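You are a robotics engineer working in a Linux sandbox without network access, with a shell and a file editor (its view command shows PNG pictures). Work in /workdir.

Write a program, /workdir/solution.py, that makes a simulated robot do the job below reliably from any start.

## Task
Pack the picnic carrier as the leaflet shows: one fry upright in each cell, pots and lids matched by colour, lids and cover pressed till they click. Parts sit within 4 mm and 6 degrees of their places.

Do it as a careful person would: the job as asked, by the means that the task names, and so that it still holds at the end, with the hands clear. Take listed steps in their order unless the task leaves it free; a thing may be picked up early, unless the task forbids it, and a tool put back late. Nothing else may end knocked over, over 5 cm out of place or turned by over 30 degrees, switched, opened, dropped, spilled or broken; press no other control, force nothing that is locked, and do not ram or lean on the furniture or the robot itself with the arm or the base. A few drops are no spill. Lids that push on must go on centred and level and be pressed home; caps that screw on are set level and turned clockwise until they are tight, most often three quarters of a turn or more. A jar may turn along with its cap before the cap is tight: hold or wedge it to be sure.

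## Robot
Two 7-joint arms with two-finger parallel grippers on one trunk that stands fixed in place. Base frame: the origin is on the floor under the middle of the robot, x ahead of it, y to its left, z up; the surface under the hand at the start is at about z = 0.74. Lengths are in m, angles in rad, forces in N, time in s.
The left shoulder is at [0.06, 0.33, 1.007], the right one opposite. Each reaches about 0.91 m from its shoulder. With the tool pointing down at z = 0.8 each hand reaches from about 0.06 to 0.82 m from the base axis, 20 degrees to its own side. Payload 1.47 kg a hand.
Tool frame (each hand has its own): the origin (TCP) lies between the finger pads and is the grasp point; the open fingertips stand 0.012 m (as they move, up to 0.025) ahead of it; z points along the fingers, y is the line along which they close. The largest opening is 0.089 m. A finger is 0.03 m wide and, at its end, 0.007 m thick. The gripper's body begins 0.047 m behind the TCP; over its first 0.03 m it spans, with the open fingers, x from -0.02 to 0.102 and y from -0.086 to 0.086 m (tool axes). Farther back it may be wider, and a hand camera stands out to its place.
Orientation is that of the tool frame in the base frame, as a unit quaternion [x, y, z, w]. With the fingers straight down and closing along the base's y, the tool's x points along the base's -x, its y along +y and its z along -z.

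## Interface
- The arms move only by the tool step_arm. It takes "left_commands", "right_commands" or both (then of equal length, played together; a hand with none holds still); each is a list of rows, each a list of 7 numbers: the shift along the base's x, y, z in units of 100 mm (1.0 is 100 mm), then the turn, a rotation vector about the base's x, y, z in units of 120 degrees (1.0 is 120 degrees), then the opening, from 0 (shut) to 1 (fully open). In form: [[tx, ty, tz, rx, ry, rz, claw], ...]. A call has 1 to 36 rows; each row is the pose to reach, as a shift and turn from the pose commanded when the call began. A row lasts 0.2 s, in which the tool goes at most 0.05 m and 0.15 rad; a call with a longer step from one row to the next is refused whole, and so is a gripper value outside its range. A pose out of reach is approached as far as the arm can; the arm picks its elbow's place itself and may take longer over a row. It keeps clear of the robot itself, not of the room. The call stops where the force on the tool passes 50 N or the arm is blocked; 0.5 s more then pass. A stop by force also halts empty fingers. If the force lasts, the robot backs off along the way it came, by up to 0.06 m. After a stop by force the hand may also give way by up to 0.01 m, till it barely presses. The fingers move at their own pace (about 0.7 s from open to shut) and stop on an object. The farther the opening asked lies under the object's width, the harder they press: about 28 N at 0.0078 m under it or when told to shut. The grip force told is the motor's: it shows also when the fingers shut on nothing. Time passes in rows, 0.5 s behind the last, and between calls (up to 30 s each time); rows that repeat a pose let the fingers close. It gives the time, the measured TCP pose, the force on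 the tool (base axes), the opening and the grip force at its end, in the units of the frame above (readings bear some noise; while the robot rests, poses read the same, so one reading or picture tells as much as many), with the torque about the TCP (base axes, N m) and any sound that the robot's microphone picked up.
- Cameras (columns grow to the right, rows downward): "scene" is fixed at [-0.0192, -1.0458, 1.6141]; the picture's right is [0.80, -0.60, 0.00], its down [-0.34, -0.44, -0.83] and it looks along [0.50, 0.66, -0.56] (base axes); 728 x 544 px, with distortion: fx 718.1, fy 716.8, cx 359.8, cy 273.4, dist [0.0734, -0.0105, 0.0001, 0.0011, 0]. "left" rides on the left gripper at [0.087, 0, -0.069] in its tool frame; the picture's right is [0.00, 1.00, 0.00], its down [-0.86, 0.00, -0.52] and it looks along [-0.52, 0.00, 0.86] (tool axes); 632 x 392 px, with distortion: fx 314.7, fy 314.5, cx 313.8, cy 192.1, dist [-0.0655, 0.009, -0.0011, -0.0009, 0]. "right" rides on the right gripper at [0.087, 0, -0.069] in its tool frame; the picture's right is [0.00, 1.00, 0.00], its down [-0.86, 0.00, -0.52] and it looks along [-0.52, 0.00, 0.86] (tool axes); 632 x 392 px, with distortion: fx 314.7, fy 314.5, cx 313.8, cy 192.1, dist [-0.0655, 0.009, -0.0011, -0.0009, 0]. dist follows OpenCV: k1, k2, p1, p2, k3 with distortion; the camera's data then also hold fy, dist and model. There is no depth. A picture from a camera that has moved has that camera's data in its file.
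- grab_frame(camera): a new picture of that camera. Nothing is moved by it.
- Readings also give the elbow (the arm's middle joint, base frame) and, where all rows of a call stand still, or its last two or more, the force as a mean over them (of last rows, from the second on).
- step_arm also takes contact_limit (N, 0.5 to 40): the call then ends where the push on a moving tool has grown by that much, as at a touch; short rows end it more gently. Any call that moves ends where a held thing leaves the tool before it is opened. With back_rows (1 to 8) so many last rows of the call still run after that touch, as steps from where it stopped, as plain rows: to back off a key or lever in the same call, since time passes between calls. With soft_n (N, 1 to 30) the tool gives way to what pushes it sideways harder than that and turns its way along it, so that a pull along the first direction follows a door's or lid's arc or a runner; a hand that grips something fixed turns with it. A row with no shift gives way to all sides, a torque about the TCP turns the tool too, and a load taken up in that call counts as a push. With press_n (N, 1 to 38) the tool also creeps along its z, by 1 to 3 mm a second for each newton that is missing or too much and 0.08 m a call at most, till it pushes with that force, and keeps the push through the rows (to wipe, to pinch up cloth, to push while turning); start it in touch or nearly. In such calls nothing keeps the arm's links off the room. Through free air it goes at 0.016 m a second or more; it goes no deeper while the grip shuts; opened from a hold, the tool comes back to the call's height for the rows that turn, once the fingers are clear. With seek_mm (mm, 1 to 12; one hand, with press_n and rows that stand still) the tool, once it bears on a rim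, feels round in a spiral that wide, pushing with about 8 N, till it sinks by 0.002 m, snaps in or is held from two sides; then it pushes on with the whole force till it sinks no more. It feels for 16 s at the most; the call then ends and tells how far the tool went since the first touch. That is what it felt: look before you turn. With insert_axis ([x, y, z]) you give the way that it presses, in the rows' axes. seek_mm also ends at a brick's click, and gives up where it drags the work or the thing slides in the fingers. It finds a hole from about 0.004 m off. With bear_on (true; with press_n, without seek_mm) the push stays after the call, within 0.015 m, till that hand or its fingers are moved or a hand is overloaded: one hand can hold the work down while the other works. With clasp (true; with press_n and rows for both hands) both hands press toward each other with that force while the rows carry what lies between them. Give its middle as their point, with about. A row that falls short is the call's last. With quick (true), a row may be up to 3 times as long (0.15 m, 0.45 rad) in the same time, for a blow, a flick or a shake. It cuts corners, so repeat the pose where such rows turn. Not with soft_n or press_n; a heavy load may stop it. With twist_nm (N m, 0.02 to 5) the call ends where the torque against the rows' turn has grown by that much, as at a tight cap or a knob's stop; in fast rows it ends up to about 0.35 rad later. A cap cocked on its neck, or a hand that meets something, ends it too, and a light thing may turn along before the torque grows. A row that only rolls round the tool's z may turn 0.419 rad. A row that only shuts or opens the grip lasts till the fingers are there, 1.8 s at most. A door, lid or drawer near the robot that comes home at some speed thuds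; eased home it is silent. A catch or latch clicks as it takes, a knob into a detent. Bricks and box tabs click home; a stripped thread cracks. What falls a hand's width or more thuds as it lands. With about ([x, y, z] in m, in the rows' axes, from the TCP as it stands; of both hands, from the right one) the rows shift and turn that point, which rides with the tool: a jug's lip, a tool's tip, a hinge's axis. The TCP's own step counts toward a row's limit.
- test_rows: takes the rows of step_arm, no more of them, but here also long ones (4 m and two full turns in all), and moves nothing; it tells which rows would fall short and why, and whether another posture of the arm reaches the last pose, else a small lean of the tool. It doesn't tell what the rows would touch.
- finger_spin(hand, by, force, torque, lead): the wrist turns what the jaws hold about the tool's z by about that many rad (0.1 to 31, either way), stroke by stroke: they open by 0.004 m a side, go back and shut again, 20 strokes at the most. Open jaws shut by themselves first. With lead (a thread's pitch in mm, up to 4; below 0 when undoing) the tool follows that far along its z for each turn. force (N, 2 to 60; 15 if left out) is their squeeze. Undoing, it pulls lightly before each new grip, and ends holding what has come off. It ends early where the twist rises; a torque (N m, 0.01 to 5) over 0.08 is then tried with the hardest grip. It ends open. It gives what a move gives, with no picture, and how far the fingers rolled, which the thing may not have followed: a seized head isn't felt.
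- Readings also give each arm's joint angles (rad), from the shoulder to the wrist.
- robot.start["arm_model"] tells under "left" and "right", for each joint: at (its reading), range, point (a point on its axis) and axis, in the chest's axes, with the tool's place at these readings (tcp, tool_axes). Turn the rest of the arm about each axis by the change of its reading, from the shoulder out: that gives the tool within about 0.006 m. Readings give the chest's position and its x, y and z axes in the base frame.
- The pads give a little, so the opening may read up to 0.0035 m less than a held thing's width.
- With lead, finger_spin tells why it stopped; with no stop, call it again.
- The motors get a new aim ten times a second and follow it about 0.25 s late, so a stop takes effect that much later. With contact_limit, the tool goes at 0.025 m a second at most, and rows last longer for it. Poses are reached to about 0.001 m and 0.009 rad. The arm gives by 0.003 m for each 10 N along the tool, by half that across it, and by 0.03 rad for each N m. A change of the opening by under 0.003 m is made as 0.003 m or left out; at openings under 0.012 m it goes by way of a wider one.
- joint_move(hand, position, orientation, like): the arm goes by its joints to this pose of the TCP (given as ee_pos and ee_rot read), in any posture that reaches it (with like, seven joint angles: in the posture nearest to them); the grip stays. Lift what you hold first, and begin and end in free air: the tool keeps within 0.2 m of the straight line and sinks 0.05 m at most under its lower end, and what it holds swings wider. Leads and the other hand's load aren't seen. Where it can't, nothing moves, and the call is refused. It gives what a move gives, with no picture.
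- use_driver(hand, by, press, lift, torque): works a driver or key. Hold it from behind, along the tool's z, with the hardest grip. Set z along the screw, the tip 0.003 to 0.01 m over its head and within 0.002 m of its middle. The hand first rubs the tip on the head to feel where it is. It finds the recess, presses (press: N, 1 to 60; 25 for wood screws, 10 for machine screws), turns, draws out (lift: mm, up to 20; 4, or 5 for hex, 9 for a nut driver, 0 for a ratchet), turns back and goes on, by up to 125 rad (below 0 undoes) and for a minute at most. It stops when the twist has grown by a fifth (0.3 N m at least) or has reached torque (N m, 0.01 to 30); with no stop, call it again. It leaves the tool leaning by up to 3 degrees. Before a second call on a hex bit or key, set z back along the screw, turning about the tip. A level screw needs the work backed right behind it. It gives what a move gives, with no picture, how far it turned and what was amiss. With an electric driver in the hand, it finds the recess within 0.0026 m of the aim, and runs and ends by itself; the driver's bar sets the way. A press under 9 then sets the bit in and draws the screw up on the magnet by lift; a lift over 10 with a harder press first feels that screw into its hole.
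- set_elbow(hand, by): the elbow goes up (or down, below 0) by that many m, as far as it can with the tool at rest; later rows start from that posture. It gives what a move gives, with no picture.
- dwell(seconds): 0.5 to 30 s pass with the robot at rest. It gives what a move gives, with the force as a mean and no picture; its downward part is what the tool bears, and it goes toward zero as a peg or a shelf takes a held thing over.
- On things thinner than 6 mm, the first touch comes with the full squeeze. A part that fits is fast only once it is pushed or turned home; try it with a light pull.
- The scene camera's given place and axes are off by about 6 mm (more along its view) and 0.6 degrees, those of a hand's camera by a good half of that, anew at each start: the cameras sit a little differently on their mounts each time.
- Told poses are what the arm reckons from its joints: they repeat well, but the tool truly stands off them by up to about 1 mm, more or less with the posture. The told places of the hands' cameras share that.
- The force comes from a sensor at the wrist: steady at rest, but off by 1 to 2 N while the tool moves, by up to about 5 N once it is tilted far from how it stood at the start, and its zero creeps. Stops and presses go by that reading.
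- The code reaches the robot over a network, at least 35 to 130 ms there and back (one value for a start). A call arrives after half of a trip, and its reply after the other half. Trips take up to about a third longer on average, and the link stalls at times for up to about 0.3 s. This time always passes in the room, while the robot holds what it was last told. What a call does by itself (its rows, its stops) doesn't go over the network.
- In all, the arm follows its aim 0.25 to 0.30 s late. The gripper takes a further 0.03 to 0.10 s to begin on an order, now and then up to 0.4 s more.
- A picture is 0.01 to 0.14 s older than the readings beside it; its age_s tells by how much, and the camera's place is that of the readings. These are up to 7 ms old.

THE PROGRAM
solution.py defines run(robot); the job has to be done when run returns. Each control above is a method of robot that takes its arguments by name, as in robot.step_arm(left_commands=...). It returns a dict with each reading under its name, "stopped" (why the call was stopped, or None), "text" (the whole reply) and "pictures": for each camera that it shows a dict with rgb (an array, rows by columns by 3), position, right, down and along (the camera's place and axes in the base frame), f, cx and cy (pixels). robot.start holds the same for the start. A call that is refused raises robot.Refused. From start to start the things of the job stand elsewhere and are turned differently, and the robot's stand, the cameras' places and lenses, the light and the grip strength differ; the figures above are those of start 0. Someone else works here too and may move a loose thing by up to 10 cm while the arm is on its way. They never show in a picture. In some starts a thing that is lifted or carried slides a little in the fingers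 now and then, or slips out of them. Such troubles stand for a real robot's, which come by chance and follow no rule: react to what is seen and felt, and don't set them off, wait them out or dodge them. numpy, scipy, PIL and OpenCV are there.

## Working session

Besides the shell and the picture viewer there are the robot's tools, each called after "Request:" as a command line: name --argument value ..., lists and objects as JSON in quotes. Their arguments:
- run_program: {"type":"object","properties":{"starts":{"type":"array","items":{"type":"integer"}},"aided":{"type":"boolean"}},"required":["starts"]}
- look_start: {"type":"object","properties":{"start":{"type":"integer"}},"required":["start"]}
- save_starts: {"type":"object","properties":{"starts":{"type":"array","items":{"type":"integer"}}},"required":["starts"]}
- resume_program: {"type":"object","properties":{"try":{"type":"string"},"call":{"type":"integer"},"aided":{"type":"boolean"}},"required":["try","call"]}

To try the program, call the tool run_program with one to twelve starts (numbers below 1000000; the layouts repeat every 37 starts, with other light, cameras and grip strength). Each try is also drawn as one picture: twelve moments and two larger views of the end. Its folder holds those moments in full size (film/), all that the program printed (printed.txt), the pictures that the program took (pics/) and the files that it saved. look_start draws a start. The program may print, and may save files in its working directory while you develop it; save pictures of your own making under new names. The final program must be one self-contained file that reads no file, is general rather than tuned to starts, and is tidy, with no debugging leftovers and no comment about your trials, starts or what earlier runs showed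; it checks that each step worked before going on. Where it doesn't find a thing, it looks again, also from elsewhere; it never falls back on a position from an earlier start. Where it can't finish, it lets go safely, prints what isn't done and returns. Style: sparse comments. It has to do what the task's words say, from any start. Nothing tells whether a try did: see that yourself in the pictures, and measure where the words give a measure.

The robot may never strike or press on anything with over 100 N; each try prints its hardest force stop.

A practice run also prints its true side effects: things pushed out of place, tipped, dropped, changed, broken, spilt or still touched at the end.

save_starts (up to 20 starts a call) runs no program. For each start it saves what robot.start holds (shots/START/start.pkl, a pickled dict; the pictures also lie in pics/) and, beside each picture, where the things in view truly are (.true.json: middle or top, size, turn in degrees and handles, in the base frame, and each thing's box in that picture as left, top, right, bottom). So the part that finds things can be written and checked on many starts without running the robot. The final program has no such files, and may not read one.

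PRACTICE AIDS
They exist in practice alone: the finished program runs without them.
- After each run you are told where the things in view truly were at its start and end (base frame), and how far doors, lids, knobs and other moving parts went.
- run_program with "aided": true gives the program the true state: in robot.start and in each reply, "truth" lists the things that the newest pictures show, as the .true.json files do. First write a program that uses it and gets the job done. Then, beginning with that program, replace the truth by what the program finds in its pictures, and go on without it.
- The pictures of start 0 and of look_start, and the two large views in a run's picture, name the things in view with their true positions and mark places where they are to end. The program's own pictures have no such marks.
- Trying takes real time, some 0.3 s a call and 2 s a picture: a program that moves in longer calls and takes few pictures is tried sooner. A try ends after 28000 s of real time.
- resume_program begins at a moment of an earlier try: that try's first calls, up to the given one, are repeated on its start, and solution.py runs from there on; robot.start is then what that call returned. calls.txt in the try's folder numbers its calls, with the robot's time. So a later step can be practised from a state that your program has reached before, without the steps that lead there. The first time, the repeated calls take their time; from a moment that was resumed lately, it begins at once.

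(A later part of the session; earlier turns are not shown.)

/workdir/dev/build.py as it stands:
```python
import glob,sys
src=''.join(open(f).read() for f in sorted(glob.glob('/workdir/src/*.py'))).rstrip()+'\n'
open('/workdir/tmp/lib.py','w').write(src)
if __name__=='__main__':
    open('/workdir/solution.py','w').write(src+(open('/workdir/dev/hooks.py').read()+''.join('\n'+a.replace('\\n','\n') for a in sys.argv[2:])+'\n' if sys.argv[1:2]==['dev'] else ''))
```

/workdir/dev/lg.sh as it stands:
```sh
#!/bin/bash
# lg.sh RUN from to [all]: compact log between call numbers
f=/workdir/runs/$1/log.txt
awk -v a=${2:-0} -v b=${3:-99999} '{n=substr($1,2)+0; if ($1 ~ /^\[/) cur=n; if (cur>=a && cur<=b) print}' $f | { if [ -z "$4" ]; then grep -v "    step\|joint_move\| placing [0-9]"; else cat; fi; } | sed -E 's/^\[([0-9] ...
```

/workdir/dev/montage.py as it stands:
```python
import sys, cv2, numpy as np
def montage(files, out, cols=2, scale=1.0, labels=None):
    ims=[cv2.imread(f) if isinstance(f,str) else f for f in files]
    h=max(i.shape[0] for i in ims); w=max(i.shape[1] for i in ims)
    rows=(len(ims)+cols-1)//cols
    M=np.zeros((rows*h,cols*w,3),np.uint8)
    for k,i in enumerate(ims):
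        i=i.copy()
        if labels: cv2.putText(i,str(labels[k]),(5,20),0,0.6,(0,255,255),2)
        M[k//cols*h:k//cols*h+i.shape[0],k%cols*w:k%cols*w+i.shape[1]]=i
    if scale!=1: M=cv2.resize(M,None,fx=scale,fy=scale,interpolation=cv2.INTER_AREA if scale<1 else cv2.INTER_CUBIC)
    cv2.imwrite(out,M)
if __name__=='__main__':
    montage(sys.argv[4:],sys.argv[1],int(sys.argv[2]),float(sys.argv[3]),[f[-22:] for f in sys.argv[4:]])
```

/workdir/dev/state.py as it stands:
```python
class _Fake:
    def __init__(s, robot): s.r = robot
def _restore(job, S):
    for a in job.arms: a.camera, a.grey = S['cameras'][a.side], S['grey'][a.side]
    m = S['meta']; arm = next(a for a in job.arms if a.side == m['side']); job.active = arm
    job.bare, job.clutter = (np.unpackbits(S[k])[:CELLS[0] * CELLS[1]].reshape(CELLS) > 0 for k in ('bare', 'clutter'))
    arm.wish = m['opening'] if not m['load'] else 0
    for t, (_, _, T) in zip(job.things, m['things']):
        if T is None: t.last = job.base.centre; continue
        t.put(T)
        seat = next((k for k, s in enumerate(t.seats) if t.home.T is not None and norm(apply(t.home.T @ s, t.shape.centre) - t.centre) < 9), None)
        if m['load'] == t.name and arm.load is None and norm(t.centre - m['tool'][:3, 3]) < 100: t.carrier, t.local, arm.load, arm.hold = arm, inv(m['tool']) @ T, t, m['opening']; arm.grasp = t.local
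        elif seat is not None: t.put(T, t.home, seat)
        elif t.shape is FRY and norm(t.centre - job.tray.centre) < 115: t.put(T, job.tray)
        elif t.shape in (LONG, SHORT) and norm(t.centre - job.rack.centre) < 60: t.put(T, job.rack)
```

Request:
run_program --starts '[277,262,271,287,263,280,266,295,283,291,292,282]'

```text
start 277: the program ran to its end; ended at 1016 s after 546 calls; force stops 0; side effects: none; picture: runs/038_start277/film.png
truly, at the start (base frame, m): carrier base middle [0.733, -0.097, 0.754], turned 161.0 degrees; mayonnaise pot middle [0.728, -0.336, 0.761], turned 10.0 degrees; horseradish pot middle [0.579, -0.514, 0.761], turned -106.0 degrees; mustard pot middle [0.665, -0.248, 0.761], turned -74.0 degrees; ice pack middle [0.528, 0.075, 0.771], turned 123.0 degrees; parmesan shaker middle [0.546, -0.149, 0.773], turned -78.0 degrees; fry holder middle [0.534, -0.048, 0.765], turned -101.0 degrees; long divider middle [0.775, 0.12, 0.771], turned -71.0 degrees; short divider middle [0.737, 0.106, 0.771], turned -71.0 degrees; short divider middle [0.699, 0.093, 0.771], turned -71.0 degrees; zucchini fry middle [0.618, 0.324, 0.762], turned -88.0 degrees; zucchini fry middle [0.618, 0.282, 0.762], turned -95.0 degrees; zucchini fry middle [0.617, 0.232, 0.762], turned -89.0 degrees; zucchini fry middle [0.726, 0.326, 0.762], turned -93.0 degrees; zucchini fry middle [0.725, 0.276, 0.762], turned -87.0 degrees; zucchini fry middle [0.725, 0.232, 0.762], turned -91.0 degrees
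truly, at the end (base frame, m): carrier base middle [0.589, -0.028, 0.754], turned 162.0 degrees; mayonnaise pot middle [0.631, -0.081, 0.767], turned -23.0 degrees; horseradish pot middle [0.578, -0.064, 0.767], turned -64.0 degrees; mustard pot middle [0.526, -0.046, 0.767], turned -46.0 degrees; ice pack middle [0.541, -0.008, 0.777], turned 162.0 degrees; parmesan shaker middle [0.552, 0.027, 0.779], turned -67.0 degrees; fry holder middle [0.626, -0.011, 0.771], turned -18.0 degrees; long divider middle [0.627, -0.011, 0.775], turned -18.0 degrees; short divider middle [0.611, -0.006, 0.775], turned -108.0 degrees; short divider middle [0.642, -0.016, 0.775], turned -108.0 degrees; zucchini fry middle [0.664, -0.004, 0.788], turned -18.0 degrees; zucchini fry middle [0.632, 0.004, 0.788], turned -18.0 degrees; zucchini fry middle [0.621, -0.026, 0.788], turned 162.0 degrees; zucchini fry middle [0.654, -0.036, 0.788], turned -18.0 degrees; zucchini fry middle [0.59, -0.016, 0.788], turned -18.0 degrees; zucchini fry middle [0.6, 0.015, 0.788], turned -17.0 degrees
546 the carrier is packed

start 262: the program ran to its end; ended at 985 s after 468 calls; force stops 0; side effects: none; picture: runs/038_start262/film.png
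truly, at the start (base frame, m): carrier base middle [0.616, -0.156, 0.754], turned 92.0 degrees; mayonnaise pot middle [0.654, -0.322, 0.761], turned -116.0 degrees; horseradish pot middle [0.567, -0.413, 0.761], turned -156.0 degrees; mustard pot middle [0.537, -0.33, 0.761], turned 54.0 degrees; ice pack middle [0.435, 0.256, 0.771], turned -94.0 degrees; parmesan shaker middle [0.567, -0.512, 0.773], turned 30.0 degrees; fry holder middle [0.463, 0.064, 0.765], turned -135.0 degrees; long divider middle [0.642, 0.079, 0.771], turned -87.0 degrees; short divider middle [0.602, 0.077, 0.771], turned -87.0 degrees; short divider middle [0.562, 0.075, 0.771], turned -87.0 degrees; zucchini fry middle [0.596, 0.281, 0.762], turned -68.0 degrees; zucchini fry middle [0.609, 0.242, 0.762], turned -75.0 degrees; zucchini fry middle [0.626, 0.194, 0.762], turned -69.0 degrees; zucchini fry middle [0.697, 0.319, 0.762], turned -73.0 degrees; zucchini fry middle [0.713, 0.272, 0.762], turned -67.0 degrees; zucchini fry middle [0.727, 0.231, 0.762], turned -71.0 degrees
truly, at the end (base frame, m): carrier base middle [0.502, -0.1, 0.754], turned 94.0 degrees; mayonnaise pot middle [0.469, -0.157, 0.767], turned -113.0 degrees; horseradish pot middle [0.466, -0.102, 0.767], turned -123.0 degrees; mustard pot middle [0.462, -0.048, 0.767], turned 73.0 degrees; ice pack middle [0.502, -0.047, 0.777], turned 93.0 degrees; parmesan shaker middle [0.54, -0.044, 0.779], turned 73.0 degrees; fry holder middle [0.531, -0.127, 0.771], turned -86.0 degrees; long divider middle [0.533, -0.127, 0.766], turned -86.0 degrees; short divider middle [0.6, 0.076, 0.771], turned -87.0 degrees; short divider middle [0.56, 0.074, 0.771], turned -87.0 degrees; zucchini fry middle [0.596, 0.281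, 0.762], turned -68.0 degrees; zucchini fry middle [0.609, 0.242, 0.762], turned -75.0 degrees; zucchini fry middle [0.626, 0.194, 0.762], turned -69.0 degrees; zucchini fry middle [0.697, 0.319, 0.762], turned -73.0 degrees; zucchini fry middle [0.713, 0.272, 0.762], turned -67.0 degrees; zucchini fry middle [0.727, 0.231, 0.762], turned -71.0 degrees
299 the long divider left the fingers
314 no grip on the long divider
329 no grip on the long divider
344 no grip on the long divider
359 no grip on the long divider
374 no grip on the long divider
389 no grip on the long divider
405 no grip on the long divider
420 no grip on the long divider
435 no grip on the long divider
450 no grip on the long divider
465 no grip on the long divider
468 not done: long divider, short divider, short divider, fry, fry, fry, f

start 271: the program ran to its end; ended at 1002 s after 539 calls; force stops 0; side effects: none; picture: runs/038_start271/film.png
truly, at the start (base frame, m): carrier base middle [0.688, -0.094, 0.754], turned 167.0 degrees; mayonnaise pot middle [0.594, -0.365, 0.761], turned 52.0 degrees; horseradish pot middle [0.606, -0.447, 0.761], turned -79.0 degrees; mustard pot middle [0.638, -0.231, 0.761], turned -41.0 degrees; ice pack middle [0.581, 0.161, 0.771], turned 61.0 degrees; parmesan shaker middle [0.781, -0.231, 0.773], turned -122.0 degrees; fry holder middle [0.506, 0.003, 0.765], turned 130.0 degrees; long divider middle [0.748, 0.06, 0.771], turned -104.0 degrees; short divider middle [0.709, 0.07, 0.771], turned -104.0 degrees; short divider middle [0.67, 0.08, 0.771], turned -104.0 degrees; zucchini fry middle [0.704, 0.276, 0.762], turned -79.0 degrees; zucchini fry middle [0.71, 0.235, 0.762], turned -86.0 degrees; zucchini fry middle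 [0.717, 0.185, 0.762], turned -80.0 degrees; zucchini fry middle [0.81, 0.294, 0.762], turned -84.0 degrees; zucchini fry middle [0.817, 0.245, 0.762], turned -78.0 degrees; zucchini fry middle [0.823, 0.202, 0.762], turned -82.0 degrees
truly, at the end (base frame, m): carrier base middle [0.586, -0.046, 0.754], turned 167.0 degrees; mayonnaise pot middle [0.631, -0.094, 0.767], turned 69.0 degrees; horseradish pot middle [0.578, -0.082, 0.767], turned -107.0 degrees; mustard pot middle [0.524, -0.069, 0.767], turned -39.0 degrees; ice pack middle [0.536, -0.03, 0.777], turned 167.0 degrees; parmesan shaker middle [0.543, 0.006, 0.779], turned -106.0 degrees; fry holder middle [0.621, -0.025, 0.771], turned 167.0 degrees; long divider middle [0.62, -0.025, 0.775], turned 167.0 degrees; short divider middle [0.636, -0.029, 0.775], turned -103.0 degrees; short divider middle [0.604, -0.021, 0.775], turned -103.0 degrees; zucchini fry middle [0.593, -0.003, 0.788], turned 166.0 degrees; zucchini fry middle [0.657, -0.017, 0.788], turned -13.0 degrees; zucchini fry middle [0.617, -0.041, 0.788], turned 167.0 degrees; zucchini fry middle [0.625, -0.009, 0.788], turned -14.0 degrees; zucchini fry middle [0.65, -0.047, 0.788], turned -12.0 degrees; zucchini fry middle [0.585, -0.036, 0.788], turned -13.0 degrees
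539 the carrier is packed

start 287: the program ran to its end; ended at 996 s after 558 calls; force stops 0; side effects: none; picture: runs/038_start287/film.png
truly, at the start (base frame, m): carrier base middle [0.669, -0.141, 0.754], turned 4.0 degrees; mayonnaise pot middle [0.608, -0.327, 0.761], turned -84.0 degrees; horseradish pot middle [0.646, -0.494, 0.761], turned -161.0 degrees; mustard pot middle [0.686, -0.302, 0.761], turned -148.0 degrees; ice pack middle [0.525, 0.242, 0.771], turned -99.0 degrees; parmesan shaker middle [0.619, -0.393, 0.773], turned 17.0 degrees; fry holder middle [0.567, 0.074, 0.765], turned -105.0 degrees; long divider middle [0.753, 0.038, 0.771], turned -82.0 degrees; short divider middle [0.714, 0.032, 0.771], turned -82.0 degrees; short divider middle [0.674, 0.026, 0.771], turned -82.0 degrees; zucchini fry middle [0.644, 0.29, 0.762], turned -68.0 degrees; zucchini fry middle [0.657, 0.251, 0.762], turned -75.0 degrees; zucchini fry middle [0.673, 0.204, 0.762], turned -69.0 degrees; zucchini fry middle [0.745, 0.328, 0.762], turned -73.0 degrees; zucchini fry middle [0.761, 0.281, 0.762], turned -67.0 degrees; zucchini fry middle [0.775, 0.24, 0.762], turned -71.0 degrees
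truly, at the end (base frame, m): carrier base middle [0.54, -0.138, 0.754], turned 3.0 degrees; mustard pot middle [0.593, -0.098, 0.767], turned -131.0 degrees; ice pack middle [0.594, -0.139, 0.777], turned 3.0 degrees; parmesan shaker middle [0.597, -0.175, 0.779], turned 35.0 degrees; fry holder middle [0.512, -0.168, 0.771], turned -177.0 degrees; long divider middle [0.513, -0.168, 0.775], turned 3.0 degrees; short divider middle [0.529, -0.167, 0.775], turned -87.0 degrees; short divider middle [0.496, -0.169, 0.775], turned -87.0 degrees; zucchini fry middle [0.512, -0.151, 0.788], turned -87.0 degrees; zucchini fry middle [0.513, -0.185, 0.788], turned -177.0 degrees; zucchini fry middle [0.547, -0.182, 0.788], turned -87.0 degrees; zucchini fry middle [0.478, -0.151, 0.788], turned 4.0 degrees; zucchini fry middle [0.48, -0.186, 0.788], turned 3.0 degrees; zucchini fry middle [0.544, -0.149, 0.788], turned 3.0 degrees; white pot lid middle [0.483, -0.104, 0.786], turned -158.0 degrees; purple pot lid middle [0.538, -0.101, 0.786], turned -67.0 degrees
558 the carrier is packed

start 263: the program ran to its end; ended at 1082 s after 572 calls; force stops 0; side effects: none; picture: runs/038_start263/film.png
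truly, at the start (base frame, m): carrier base middle [0.681, -0.044, 0.754], turned 79.0 degrees; mayonnaise pot middle [0.583, -0.273, 0.761], turned -97.0 degrees; horseradish pot middle [0.601, -0.442, 0.761], turned -28.0 degrees; mustard pot middle [0.612, -0.195, 0.761], turned 16.0 degrees; ice pack middle [0.573, 0.212, 0.771], turned 71.0 degrees; parmesan shaker middle [0.647, -0.306, 0.773], turned -77.0 degrees; fry holder middle [0.513, -0.09, 0.765], turned 105.0 degrees; long divider middle [0.746, 0.122, 0.771], turned -95.0 degrees; short divider middle [0.706, 0.126, 0.771], turned -95.0 degrees; short divider middle [0.666, 0.129, 0.771], turned -95.0 degrees; zucchini fry middle [0.757, 0.33, 0.762], turned -91.0 degrees; zucchini fry middle [0.754, 0.289, 0.762], turned -98.0 degrees; zucchini fry middle [0.751, 0.239, 0.762], turned -92.0 degrees; zucchini fry middle [0.865, 0.326, 0.762], turned -96.0 degrees; zucchini fry middle [0.862, 0.276, 0.762], turned -90.0 degrees; zucchini fry middle [0.858, 0.233, 0.762], turned -94.0 degrees
truly, at the end (base frame, m): carrier base middle [0.57, -0.04, 0.754], turned 80.0 degrees; mayonnaise pot middle [0.524, -0.088, 0.767], turned -77.0 degrees; horseradish pot middle [0.534, -0.033, 0.767], turned -7.0 degrees; mustard pot middle [0.543, 0.021, 0.767], turned 37.0 degrees; ice pack middle [0.583, 0.013, 0.777], turned 80.0 degrees; parmesan shaker middle [0.62, 0.007, 0.779], turned -117.0 degrees; fry holder middle [0.591, -0.075, 0.771], turned 80.0 degrees; long divider middle [0.591, -0.075, 0.775], turned -100.0 degrees; short divider middle [0.595, -0.059, 0.775], turned -10.0 degrees; short divider middle [0.588, -0.091, 0.775], turned 170.0 degrees; zucchini fry middle [0.604, -0.109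, 0.788], turned -10.0 degrees; zucchini fry middle [0.614, -0.043, 0.788], turned -10.0 degrees; zucchini fry middle [0.609, -0.077, 0.788], turned -10.0 degrees; zucchini fry middle [0.581, -0.039, 0.788], turned -7.0 degrees; zucchini fry middle [0.575, -0.072, 0.788], turned -10.0 degrees; zucchini fry middle [0.569, -0.104, 0.788], turned 80.0 degrees
572 the carrier is packed

start 280: the program ran to its end; ended at 1004 s after 547 calls; force stops 0; side effects: none; picture: runs/038_start280/film.png
truly, at the start (base frame, m): carrier base middle [0.654, -0.039, 0.754], turned 93.0 degrees; mayonnaise pot middle [0.567, -0.188, 0.761], turned 28.0 degrees; horseradish pot middle [0.539, -0.276, 0.761], turned -30.0 degrees; mustard pot middle [0.525, 0.031, 0.761], turned -14.0 degrees; ice pack middle [0.497, 0.289, 0.771], turned 167.0 degrees; parmesan shaker middle [0.634, 0.091, 0.773], turned -90.0 degrees; fry holder middle [0.476, 0.199, 0.765], turned -7.0 degrees; long divider middle [0.663, 0.22, 0.771], turned -73.0 degrees; short divider middle [0.625, 0.208, 0.771], turned -73.0 degrees; short divider middle [0.586, 0.196, 0.771], turned -73.0 degrees; zucchini fry middle [0.632, 0.468, 0.762], turned -83.0 degrees; zucchini fry middle [0.635, 0.427, 0.762], turned -90.0 degrees; zucchini fry middle [0.638, 0.377, 0.762], turned -84.0 degrees; zucchini fry middle [0.74, 0.479, 0.762], turned -88.0 degrees; zucchini fry middle [0.743, 0.429, 0.762], turned -82.0 degrees; zucchini fry middle [0.746, 0.386, 0.762], turned -86.0 degrees
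truly, at the end (base frame, m): carrier base middle [0.607, 0.021, 0.754], turned 94.0 degrees; mayonnaise pot middle [0.575, -0.037, 0.767], turned 32.0 degrees; horseradish pot middle [0.571, 0.018, 0.767], turned -11.0 degrees; mustard pot middle [0.567, 0.073, 0.767], turned -26.0 degrees; ice pack middle [0.608, 0.074, 0.777], turned -86.0 degrees; parmesan shaker middle [0.645, 0.077, 0.779], turned -116.0 degrees; fry holder middle [0.636, -0.007, 0.771], turned 94.0 degrees; long divider middle [0.637, -0.007, 0.775], turned -86.0 degrees; short divider middle [0.635, 0.01, 0.775], turned 3.0 degrees; short divider middle [0.637, -0.023, 0.775], turned 4.0 degrees; zucchini fry middle [0.653, -0.004, 0.788], turned 3.0 degrees; zucchini fry middle [0.65, 0.028, 0.788], turned 3.0 degrees; zucchini fry middle [0.656, -0.04, 0.788], turned 4.0 degrees; zucchini fry middle [0.621, -0.009, 0.788], turned 93.0 degrees; zucchini fry middle [0.623, -0.042, 0.788], turned 4.0 degrees; zucchini fry middle [0.618, 0.024, 0.788], turned 4.0 degrees
547 the carrier is packed

start 266: the program ran to its end; ended at 1265 s after 675 calls; force stops 0; side effects: none; picture: runs/038_start266/film.png
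truly, at the start (base frame, m): carrier base middle [0.698, -0.093, 0.754], turned -85.0 degrees; mayonnaise pot middle [0.761, -0.34, 0.761], turned -102.0 degrees; horseradish pot middle [0.645, -0.376, 0.761], turned -102.0 degrees; mustard pot middle [0.665, -0.239, 0.761], turned -139.0 degrees; ice pack middle [0.627, 0.048, 0.771], turned -2.0 degrees; parmesan shaker middle [0.573, -0.174, 0.773], turned -28.0 degrees; fry holder middle [0.545, -0.052, 0.765], turned -102.0 degrees; long divider middle [0.825, 0.096, 0.771], turned -100.0 degrees; short divider middle [0.786, 0.103, 0.771], turned -100.0 degrees; short divider middle [0.746, 0.11, 0.771], turned -100.0 degrees; zucchini fry middle [0.605, 0.298, 0.762], turned -82.0 degrees; zucchini fry middle [0.609, 0.257, 0.762], turned -89.0 degrees; zucchini fry middle [0.613, 0.207, 0.762], turned -83.0 degrees; zucchini fry middle [0.712, 0.311, 0.762], turned -87.0 degrees; zucchini fry middle [0.717, 0.261, 0.762], turned -81.0 degrees; zucchini fry middle [0.72, 0.218, 0.762], turned -85.0 degrees
truly, at the end (base frame, m): carrier base middle [0.655, -0.042, 0.754], turned -84.0 degrees; mayonnaise pot middle [0.686, 0.016, 0.767], turned -32.0 degrees; horseradish pot middle [0.693, -0.039, 0.767], turned -97.0 degrees; mustard pot middle [0.698, -0.093, 0.767], turned -134.0 degrees; ice pack middle [0.658, -0.096, 0.777], turned -84.0 degrees; parmesan shaker middle [0.621, -0.1, 0.779], turned -23.0 degrees; fry holder middle [0.626, -0.015, 0.771], turned 96.0 degrees; long divider middle [0.625, -0.014, 0.775], turned -84.0 degrees; short divider middle [0.624, 0.002, 0.775], turned 5.0 degrees; short divider middle [0.628, -0.031, 0.775], turned -174.0 degrees; zucchini fry middle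 [0.611, -0.018, 0.788], turned -175.0 degrees; zucchini fry middle [0.641, -0.014, 0.788], turned -174.0 degrees; zucchini fry middle [0.64, 0.02, 0.788], turned 6.0 degrees; zucchini fry middle [0.605, 0.016, 0.788], turned 7.0 degrees; zucchini fry middle [0.645, -0.048, 0.788], turned 6.0 degrees; zucchini fry middle [0.612, -0.05, 0.788], turned -177.0 degrees
81 the grip on the white pot missed
162 the white lid left the fingers
379 the short divider is not where it was
675 the carrier is packed

start 295: the program ran to its end; ended at 998 s after 535 calls; force stops 0; side effects: none; picture: runs/038_start295/film.png
truly, at the start (base frame, m): carrier base middle [0.654, 0.01, 0.754], turned -82.0 degrees; mayonnaise pot middle [0.653, -0.233, 0.761], turned -66.0 degrees; horseradish pot middle [0.657, -0.367, 0.761], turned -172.0 degrees; mustard pot middle [0.701, -0.144, 0.761], turned 19.0 degrees; ice pack middle [0.553, 0.321, 0.771], turned -88.0 degrees; parmesan shaker middle [0.609, -0.166, 0.773], turned -28.0 degrees; fry holder middle [0.622, 0.208, 0.765], turned 146.0 degrees; long divider middle [0.813, 0.176, 0.771], turned -101.0 degrees; short divider middle [0.774, 0.184, 0.771], turned -101.0 degrees; short divider middle [0.734, 0.191, 0.771], turned -101.0 degrees; zucchini fry middle [0.677, 0.437, 0.762], turned -96.0 degrees; zucchini fry middle [0.67, 0.396, 0.762], turned -103.0 degrees; zucchini fry middle [0.662, 0.347, 0.762], turned -97.0 degrees; zucchini fry middle [0.784, 0.423, 0.762], turned -101.0 degrees; zucchini fry middle [0.776, 0.374, 0.762], turned -95.0 degrees; zucchini fry middle [0.769, 0.331, 0.762], turned -99.0 degrees
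truly, at the end (base frame, m): carrier base middle [0.66, 0.013, 0.754], turned -82.0 degrees; mustard pot middle [0.705, -0.036, 0.767], turned 27.0 degrees; ice pack middle [0.664, -0.042, 0.777], turned -81.0 degrees; parmesan shaker middle [0.628, -0.045, 0.779], turned -19.0 degrees; fry holder middle [0.629, 0.038, 0.771], turned 98.0 degrees; long divider middle [0.629, 0.038, 0.775], turned -82.0 degrees; short divider middle [0.627, 0.054, 0.775], turned 8.0 degrees; short divider middle [0.632, 0.021, 0.775], turned -172.0 degrees; zucchini fry middle [0.611, 0.036, 0.788], turned 8.0 degrees; zucchini fry middle [0.639, 0.075, 0.788], turned 9.0 degrees; zucchini fry middle [0.645, 0.041, 0.788], turned 9.0 degrees; zucchini fry middle [0.616, 0.004, 0.788], turned 9.0 degrees; zucchini fry middle [0.607, 0.068, 0.788], turned 9.0 degrees; zucchini fry middle [0.65, 0.008, 0.788], turned 9.0 degrees; white pot lid middle [0.689, 0.073, 0.786], turned -108.0 degrees; purple pot lid middle [0.696, 0.018, 0.786], turned -151.0 degrees
535 the carrier is packed

start 283: the program ran to its end; ended at 1293 s after 649 calls; force stops 0; side effects: none; picture: runs/038_start283/film.png
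truly, at the start (base frame, m): carrier base middle [0.683, -0.033, 0.754], turned -105.0 degrees; mayonnaise pot middle [0.609, -0.245, 0.761], turned 80.0 degrees; horseradish pot middle [0.594, -0.317, 0.761], turned 23.0 degrees; mustard pot middle [0.522, -0.087, 0.761], turned -59.0 degrees; ice pack middle [0.555, 0.094, 0.771], turned -82.0 degrees; parmesan shaker middle [0.474, -0.012, 0.773], turned 73.0 degrees; fry holder middle [0.572, 0.215, 0.765], turned 177.0 degrees; long divider middle [0.772, 0.185, 0.771], turned -97.0 degrees; short divider middle [0.732, 0.19, 0.771], turned -97.0 degrees; short divider middle [0.693, 0.194, 0.771], turned -97.0 degrees; zucchini fry middle [0.588, 0.419, 0.762], turned -80.0 degrees; zucchini fry middle [0.593, 0.378, 0.762], turned -87.0 degrees; zucchini fry middle [0.6, 0.328, 0.762], turned -81.0 degrees; zucchini fry middle [0.694, 0.436, 0.762], turned -85.0 degrees; zucchini fry middle [0.701, 0.387, 0.762], turned -79.0 degrees; zucchini fry middle [0.707, 0.344, 0.762], turned -83.0 degrees
truly, at the end (base frame, m): carrier base middle [0.69, -0.029, 0.754], turned -106.0 degrees; mayonnaise pot middle [0.741, 0.013, 0.767], turned 18.0 degrees; mustard pot middle [0.711, -0.092, 0.767], turned -60.0 degrees; ice pack middle [0.672, -0.08, 0.777], turned -106.0 degrees; parmesan shaker middle [0.637, -0.07, 0.779], turned 58.0 degrees; fry holder middle [0.671, 0.008, 0.771], turned 74.0 degrees; long divider middle [0.671, 0.008, 0.775], turned -106.0 degrees; short divider middle [0.676, 0.023, 0.775], turned -16.0 degrees; short divider middle [0.667, -0.008, 0.775], turned 164.0 degrees; zucchini fry middle [0.686, 0.002, 0.788], turned -107.0 degrees; zucchini fry middle [0.697, 0.036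, 0.788], turned -16.0 degrees; zucchini fry middle [0.654, 0.01, 0.788], turned -106.0 degrees; zucchini fry middle [0.646, -0.02, 0.788], turned 75.0 degrees; zucchini fry middle [0.664, 0.044, 0.788], turned -17.0 degrees; zucchini fry middle [0.678, -0.03, 0.788], turned -15.0 degrees; white pot lid middle [0.741, 0.013, 0.787], turned 139.0 degrees
423 the fry left the fingers
649 the carrier is packed

start 291: the program ran to its end; ended at 1064 s after 547 calls; force stops 0; side effects: none; picture: runs/038_start291/film.png
truly, at the start (base frame, m): carrier base middle [0.651, -0.026, 0.754], turned 3.0 degrees; mayonnaise pot middle [0.643, -0.25, 0.761], turned 4.0 degrees; horseradish pot middle [0.656, -0.326, 0.761], turned -79.0 degrees; mustard pot middle [0.706, -0.158, 0.761], turned 2.0 degrees; ice pack middle [0.559, 0.263, 0.771], turned -112.0 degrees; parmesan shaker middle [0.591, -0.414, 0.773], turned 171.0 degrees; fry holder middle [0.546, 0.125, 0.765], turned 107.0 degrees; long divider middle [0.75, 0.115, 0.771], turned -86.0 degrees; short divider middle [0.71, 0.112, 0.771], turned -86.0 degrees; short divider middle [0.671, 0.109, 0.771], turned -86.0 degrees; zucchini fry middle [0.724, 0.371, 0.762], turned -111.0 degrees; zucchini fry middle [0.707, 0.333, 0.762], turned -118.0 degrees; zucchini fry middle [0.686, 0.287, 0.762], turned -112.0 degrees; zucchini fry middle [0.824, 0.329, 0.762], turned -116.0 degrees; zucchini fry middle [0.803, 0.283, 0.762], turned -110.0 degrees; zucchini fry middle [0.785, 0.244, 0.762], turned -114.0 degrees
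truly, at the end (base frame, m): carrier base middle [0.657, -0.023, 0.754], turned 3.0 degrees; horseradish pot middle [0.655, 0.014, 0.767], turned -137.0 degrees; mustard pot middle [0.711, 0.017, 0.767], turned 19.0 degrees; ice pack middle [0.71, -0.024, 0.777], turned -177.0 degrees; parmesan shaker middle [0.713, -0.061, 0.779], turned -157.0 degrees; fry holder middle [0.628, -0.052, 0.771], turned 3.0 degrees; long divider middle [0.627, -0.053, 0.775], turned 3.0 degrees; short divider middle [0.611, -0.054, 0.775], turned -87.0 degrees; short divider middle [0.644, -0.052, 0.775], turned -87.0 degrees; zucchini fry middle [0.595, -0.071, 0.788], turned 4.0 degrees; zucchini fry middle [0.627, -0.034, 0.788], turned 3.0 degrees; zucchini fry middle [0.66, -0.067, 0.788], turned 93.0 degrees; zucchini fry middle [0.594, -0.036, 0.788], turned 4.0 degrees; zucchini fry middle [0.63, -0.068, 0.788], turned 93.0 degrees; zucchini fry middle [0.66, -0.036, 0.788], turned 3.0 degrees; white pot lid middle [0.6, 0.011, 0.786], turned 133.0 degrees
547 the carrier is packed

start 292: the program ran to its end; ended at 1109 s after 537 calls; force stops 0; side effects: none; picture: runs/038_start292/film.png
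truly, at the start (base frame, m): carrier base middle [0.685, 0.094, 0.754], turned 53.0 degrees; mayonnaise pot middle [0.643, -0.157, 0.761], turned -105.0 degrees; horseradish pot middle [0.66, -0.328, 0.761], turned -109.0 degrees; mustard pot middle [0.637, -0.063, 0.761], turned -88.0 degrees; ice pack middle [0.565, 0.451, 0.771], turned -27.0 degrees; parmesan shaker middle [0.597, -0.225, 0.773], turned 172.0 degrees; fry holder middle [0.591, 0.293, 0.765], turned 151.0 degrees; long divider middle [0.772, 0.274, 0.771], turned -91.0 degrees; short divider middle [0.732, 0.275, 0.771], turned -91.0 degrees; short divider middle [0.692, 0.276, 0.771], turned -91.0 degrees; zucchini fry middle [0.689, 0.521, 0.762], turned -81.0 degrees; zucchini fry middle [0.693, 0.48, 0.762], turned -88.0 degrees; zucchini fry middle [0.697, 0.43, 0.762], turned -82.0 degrees; zucchini fry middle [0.796, 0.535, 0.762], turned -86.0 degrees; zucchini fry middle [0.801, 0.485, 0.762], turned -80.0 degrees; zucchini fry middle [0.805, 0.442, 0.762], turned -84.0 degrees
truly, at the end (base frame, m): carrier base middle [0.601, -0.029, 0.754], turned 39.0 degrees; mayonnaise pot middle [0.536, -0.034, 0.767], turned -111.0 degrees; horseradish pot middle [0.579, 0.0, 0.767], turned -145.0 degrees; mustard pot middle [0.621, 0.034, 0.767], turned -34.0 degrees; ice pack middle [0.645, 0.0, 0.777], turned -141.0 degrees; parmesan shaker middle [0.669, -0.026, 0.779], turned 178.0 degrees; fry holder middle [0.595, -0.07, 0.771], turned 39.0 degrees; long divider middle [0.595, -0.07, 0.775], turned -141.0 degrees; short divider middle [0.609, -0.06, 0.775], turned -51.0 degrees; short divider middle [0.583, -0.081, 0.775], turned -51.0 degrees; zucchini fry middle [0.605, -0.081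, 0.788], turned 129.0 degrees; zucchini fry middle [0.586, 0.345, 0.749], turned 91.0 degrees; zucchini fry middle [0.591, 0.321, 0.749], turned 88.0 degrees; zucchini fry middle [0.796, 0.535, 0.762], turned -86.0 degrees; zucchini fry middle [0.801, 0.485, 0.762], turned -80.0 degrees; zucchini fry middle [0.805, 0.442, 0.762], turned -84.0 degrees
386 the fry does not sit right
425 the fry is not where it was
448 something is in the way of the fry
456 something is in the way of the fry
464 something is in the way of the fry
472 something is in the way of the fry
482 something is in the way of the fry
490 something is in the way of the fry
498 something is in the way of the fry
506 something is in the way of the fry
514 something is in the way of the fry
519 no grip on the fry
534 no grip on the fry
537 not done: fry, fry, fry, fry, fry, cover

start 282: the program ran to its end; ended at 1006 s after 556 calls; force stops 0; side effects: none; picture: runs/038_start282/film.png
truly, at the start (base frame, m): carrier base middle [0.709, -0.048, 0.754], turned -90.0 degrees; mayonnaise pot middle [0.786, -0.191, 0.761], turned -88.0 degrees; horseradish pot middle [0.739, -0.362, 0.761], turned -166.0 degrees; mustard pot middle [0.611, -0.23, 0.761], turned 2.0 degrees; ice pack middle [0.571, 0.257, 0.771], turned 66.0 degrees; parmesan shaker middle [0.535, -0.051, 0.773], turned 10.0 degrees; fry holder middle [0.554, 0.094, 0.765], turned -65.0 degrees; long divider middle [0.747, 0.134, 0.771], turned -97.0 degrees; short divider middle [0.707, 0.139, 0.771], turned -97.0 degrees; short divider middle [0.667, 0.144, 0.771], turned -97.0 degrees; zucchini fry middle [0.675, 0.334, 0.762], turned -81.0 degrees; zucchini fry middle [0.679, 0.293, 0.762],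 turned -88.0 degrees; zucchini fry middle [0.684, 0.243, 0.762], turned -82.0 degrees; zucchini fry middle [0.782, 0.348, 0.762], turned -86.0 degrees; zucchini fry middle [0.787, 0.298, 0.762], turned -80.0 degrees; zucchini fry middle [0.791, 0.255, 0.762], turned -84.0 degrees
truly, at the end (base frame, m): carrier base middle [0.672, -0.028, 0.754], turned -90.0 degrees; mayonnaise pot middle [0.709, 0.027, 0.767], turned -118.0 degrees; mustard pot middle [0.709, -0.083, 0.767], turned 18.0 degrees; ice pack middle [0.669, -0.083, 0.777], turned 90.0 degrees; parmesan shaker middle [0.632, -0.081, 0.779], turned -5.0 degrees; fry holder middle [0.644, 0.002, 0.771], turned -90.0 degrees; long divider middle [0.644, 0.001, 0.775], turned -90.0 degrees; short divider middle [0.644, 0.018, 0.775], turned 0.0 degrees; short divider middle [0.645, -0.015, 0.775], turned 180.0 degrees; zucchini fry middle [0.661, 0.003, 0.788], turned 0.0 degrees; zucchini fry middle [0.627, 0.002, 0.788], turned 0.0 degrees; zucchini fry middle [0.66, 0.036, 0.788], turned 0.0 degrees; zucchini fry middle [0.628, 0.034, 0.788], turned 0.0 degrees; zucchini fry middle [0.661, -0.031, 0.788], turned 0.0 degrees; zucchini fry middle [0.627, -0.032, 0.788], turned 0.0 degrees; white pot lid middle [0.709, 0.027, 0.786], turned 119.0 degrees
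556 the carrier is packed
```

```bash
cd /workdir; dev/lg.sh 038_start262 270 332 | cut -c1-190 | head -60
```

```text
274 refit BASE q 0.65 d [1.4 -1.3 0] r [0 0 0.9] 
274 refit HOLDER q 0.89 d [-1.2 0.7 0] r [0 0 -0.6] 
274 inspect holder 1.00 local (-29.5 -26.2 6.0 yaw 179.8 tilt 0.0) 
274 DRAWN base (505.0 -105.6 740.0 yaw 92.9 tilt 0.0)
274 PACK long divider (642.1 79.5 745.9 yaw -86.4 tilt 0.0)
274 plan right cost 2.3 w 3 pick[0.3 lean 15 bear 59 slack 47 open 18] place[0.3 lean 15 bear 71 slack 231 open 13 seat 0 drop 0]
281 refit RACK q 0.67 d [-0.4 -0.2 -0.1] 
281 refit LONG q 0.82 d [0.3 0.3 0] 
281 plan right cost 2.3 w 3 pick[0.3 lean 15 bear 59 slack 47 open 18] place[0.3 lean 15 bear 71 slack 231 open 13 seat 0 drop 0]
284 descend short 0.1
285 took w 2.9 q [0.4 0.9 0.2 1.2 0.1 0.9 -1.1]
290 grip LONG q 0.62 d [0.2 0.5 0.1] r [0.1 -0.2 0.4] 
290 grip LONG q 0.65 d [-1.3 0.5 0.2] r [0.1 -3.4 0.4] 
290 refit BASE q 0.76 d [0.2 -0.1 0] 
290 refit HOLDER q 0.93 d [0 0.5 0] 
291 descend short 56.7
294 grip LONG q 0.65 d [0.2 0.3 0.1] 
294 grip LONG q 0.65 d [-1.9 0.3 1.4] r [0.1 -3.6 0.2] 
294 refit BASE q 0.78 d [-0.1 -0.1 0] 
294 refit HOLDER q 0.94 d [-0.1 0.1 0] 
295 descend short 56.8
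298 grip LONG q 0.67 d [0.1 0.3 0.1] 
298 grip LONG q 0.68 d [-0.5 0.3 2.2] r [0.1 -3 0.2] 
298 refit BASE q 0.77 d [0.2 -0.2 0] 
298 refit HOLDER q 0.91 d [0 0 0] 
299 TROUBLE the long divider left the fingers
300 RECOVER long divider
310 refit BASE q 0.82 d [0 0.1 -0.1] 
310 search LONG 3 12 q 0.33 (432.7 -26.2 741.5 yaw -90.7 tilt 90.0)
310 search LONG 3 20 q 0.75 (560.1 -132.9 766.2 yaw 92.7 tilt 90.7)
310 RECOVERED (560.1 -132.9 766.2 yaw 92.7 tilt 90.7)
310 DRAG long divider (560.1 -132.9 766.2 yaw 92.7 tilt 90.7)
313 descend short -0.1
314 TROUBLE no grip on the long divider
315 RECOVER long divider
325 refit BASE q 0.79 d [-0.3 1 -0.1] 
325 search LONG 3 12 q 0.33 (434.1 -144.3 741.5 yaw -90.1 tilt 90.0)
325 search LONG 3 20 q 0.74 (559.7 -131.6 765.2 yaw -87.4 tilt 89.7)
325 RECOVERED (559.7 -131.6 765.2 yaw -87.4 tilt 89.7)
325 DRAG long divider (559.7 -131.6 765.2 yaw -87.4 tilt 89.7)
328 descend short -0.3
329 TROUBLE no grip on the long divider
330 RECOVER long divider
```

View /workdir/runs/038_start262/film.png

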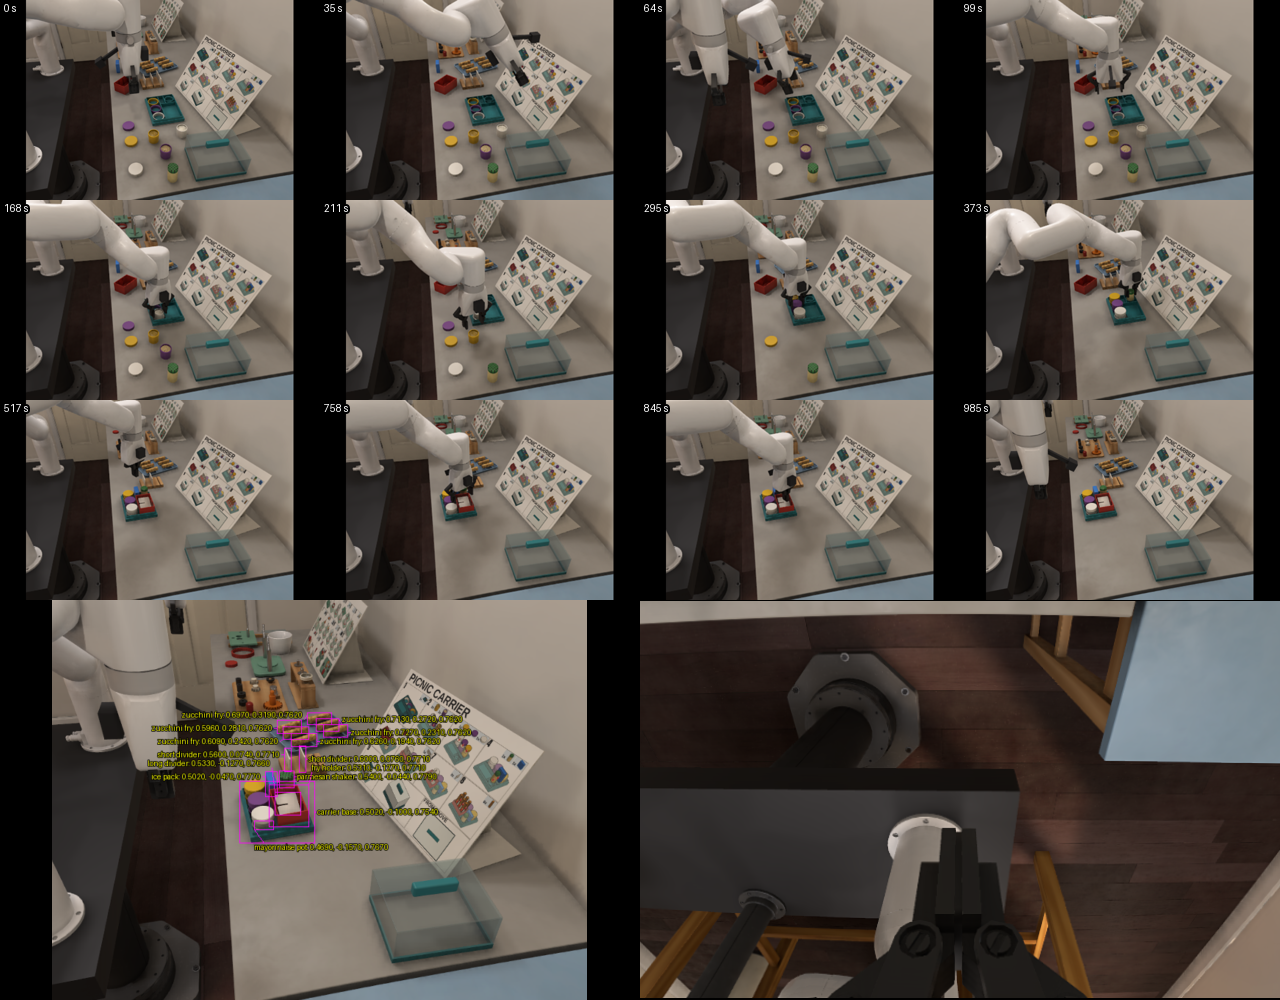

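```bash
cd /workdir && dev/lg.sh 038_start262 284 301 all | cut -c1-200; cat dev/rl.py | head -40; python dev/rl.py 038_start262 2 640 290:f 294:f 298:f 307
```

```text
284 step r 12 [643.3 70.7 803.9] F [-0.2, 0.0, 0.2] w 0.0187 q [0.4 0.9 0.2 1.2 0.1 0.9 -1.1] 
284 descend short 0.1
285 step r 2 [643.3 70.7 803.9] F [-0.4, 0.0, 0.2] w 0.0029 q [0.4 0.9 0.2 1.2 0.1 0.9 -1.1] 
285 took w 2.9 q [0.4 0.9 0.2 1.2 0.1 0.9 -1.1]
286 step r 5 [643.1 70.8 819.5] F [0.1, -0.3, 0.2] w 0.0029 q [0.4 0.9 0.2 1.2 0.1 1 -1.1] 
286 placing 0.3 lean 15 bear 71 slack 231 seat 0 drop 0
287 step r 4 [642.9 70.9 827.4] F [0.1, -0.3, 0.0] w 0.0029 q [0.4 0.9 0.2 1.2 0.1 1 -1.1] 
288 step r 17 [533.8 -142.4 866] F [0.0, 0.1, 0.2] w 0.0032 q [0 0.2 0.3 2.1 0.3 0.8 -1.5] 
290 grip LONG q 0.62 d [0.2 0.5 0.1] r [0.1 -0.2 0.4] 
290 grip LONG q 0.65 d [-1.3 0.5 0.2] r [0.1 -3.4 0.4] 
290 refit BASE q 0.76 d [0.2 -0.1 0] 
290 refit HOLDER q 0.93 d [0 0.5 0] 
290 placing 0.3 lean 15 bear 71 slack 233 seat 0 drop 0
291 step r 19 [533.3 -143.9 861.7] F [0.0, -0.9, 1.1] w 0.0032 q [0 0.2 0.3 2.1 0.3 0.7 -1.5] stopped in row 5 (right hand): the force on the tool changed by as much as w
291 descend short 56.7
292 step r 3 [532 -142.7 867.5] F [0.0, -0.1, 0.0] w 0.0032 q [0 0.2 0.3 2.1 0.3 0.8 -1.5] 
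292 placing 0.3 lean 15 bear 71 slack 233 seat 0 drop 0
294 grip LONG q 0.65 d [0.2 0.3 0.1] 
294 grip LONG q 0.65 d [-1.9 0.3 1.4] r [0.1 -3.6 0.2] 
294 refit BASE q 0.78 d [-0.1 -0.1 0] 
294 refit HOLDER q 0.94 d [-0.1 0.1 0] 
294 placing 0.3 lean 15 bear 71 slack 232 seat 0 drop 0
295 step r 19 [533.4 -143.2 861.8] F [0.7, -0.5, 0.7] w 0.0032 q [0 0.2 0.3 2.1 0.3 0.8 -1.5] stopped in row 5 (right hand): the force on the tool changed by as much as w
295 descend short 56.8
296 step r 3 [533 -142.8 868.3] F [-0.1, 0.0, -0.1] w 0.0032 q [0 0.2 0.3 2.1 0.3 0.8 -1.5] 
296 placing 0.3 lean 15 bear 71 slack 232 seat 0 drop 0
298 grip LONG q 0.67 d [0.1 0.3 0.1] 
298 grip LONG q 0.68 d [-0.5 0.3 2.2] r [0.1 -3 0.2] 
298 refit BASE q 0.77 d [0.2 -0.2 0] 
298 refit HOLDER q 0.91 d [0 0 0] 
298 placing 0.3 lean 15 bear 71 slack 232 seat 0 drop 0
299 step r 19 [532.4 -141.1 844.4] F [0.5, 0.1, 0.3] w 0.0 q [0 0.3 0.3 2.1 0.3 0.7 -1.5] stopped in row 7 (right hand): the held thing left the tool; the commanded pose 
299 TROUBLE the long divider left the fingers
300 step r 5 [532.3 -141 870] F [0.2, -0.1, 0.5] w 0.0 q [0 0.2 0.3 2.1 0.3 0.8 -1.5] 
300 RECOVER long divider
301 step r 11 [502.4 -83.5 925.4] F [0.1, -0.1, 0.1] w 0.0 q [0.2 0.2 0.4 2 -0.1 1 -1.6] 
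"""offline loader of a dev run: R=Run(folder); R.view(n); R.fits"""
import sys,glob,json,pickle,os; sys.path[:0]=['/workdir/dev','/workdir/tmp']
import build
from lib import *
import lib
from montage import montage
np.set_printoptions(suppress=True,precision=1,linewidth=200)
def shape_of(name):
    return getattr(lib,name) if hasattr(lib,name) else POTS[name[:-3]] if name.endswith('pot') else LIDS[name[:-3]]
class A: pass
class Run:
    def __init__(s,folder):
        s.folder=folder if os.path.exists(folder) else '/workdir/runs/'+folder
        s.D=pickle.load(open(s.folder+'/dev.pkl','rb')); s.fits=s.D['fits']
        files=sorted((f for f in glob.glob(s.folder+'/pics/*.png') if not os.path.basename(f).startswith('000_') and 'scene' not in f),key=lambda f:int(os.path.basename(f).split('_')[0]))
        s.meta={m['n']:dict(m,file=f) for m,f in zip(s.D['meta'],files[-len(s.D['meta']):])}; s.cache={}
    def view(s,n):
        if n not in s.cache:
            m=s.meta[n]; p=json.load(open(m['file'][:-3]+'json')); p['rgb']=cv2.imread(m['file'])[...,::-1].copy()
            a=A(); a.grey=s.D['grey'][m['side']]; a.width=m['opening']; a.T=m['tool']; a.camera=s.D['cameras'][m['side']]; a.side=m['side']; a.load=m.get('load',True if s.meta[n].get('force') else None)
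            v=View(p,a,m.get("haze",0.0)); v.n=n; s.cache[n]=v
        return s.cache[n]
    def job(s,n):
        m=s.meta[min(s.meta,key=lambda k:abs(k-n))]; r=A(); r.start=pickle.load(open('/workdir/shots/0/start.pkl','rb')); j=Job(r)
        for a in j.arms: a.T=a.rest
        g=dict(vars(lib)); exec(open('/workdir/dev/state.py').read(),g); g['_restore'](j,dict(s.D,meta=m))
        j.active.T=m['tool']; j.active.width=m['opening']; j.active.joints=m['q']; return j
    def things(s,n): return [(shape_of(sh),T) for _,sh,T in s.meta[n]['things'] if T is not None]
def show(T): return '(%.1f %.1f %.1f yaw %.1f tilt %.1f)'%(*T[:3,3],np.degrees(np.arctan2(T[1,0],T[0,0])),angle(T[:3,2],np.array([0,0,1.])))
def draw(v,things=(),others=(),crop=False,size=632,gain=1.2,text=''):
    uv=np.vstack([np.zeros((0,2))]+[v.project(v.edges(s,T,[o for o in others if o[1] is not T])[0]) for s,T in things])
    if crop:
        al=np.vstack([v.project(apply(T,s.corners)) for s,T in things]); c=(al.max(0)+al.min(0))/2; h=np.ptp(al,axis=0).max()/2*1.15+6; k=size/(2*h); o=c-h; W=H=size
    else: k=size/632; o=np.zeros(2); W,H=size,int(392*k)
    im=cv2.warpAffine(v.rgb[...,::-1].copy(),np.array([[k,0,-o[0]*k],[0,k,-o[1]*k]]),(W,H),flags=cv2.INTER_CUBIC); im=np.clip(im*gain,0,255).astype(np.uint8)
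    for p in (uv-o)*k: cv2.circle(im,tuple((p*16).astype(int).tolist()),14,(255,0,255),-1,cv2.LINE_AA,4)
    cv2.putText(im,text or str(v.n),(4,14),0,0.5,(0,0,255),1,cv2.LINE_AA)
    return im
if __name__=='__main__':
    # rl.py RUN cols size n[:fit] ...   n:f draws the fits made on that picture, n:a all things
```

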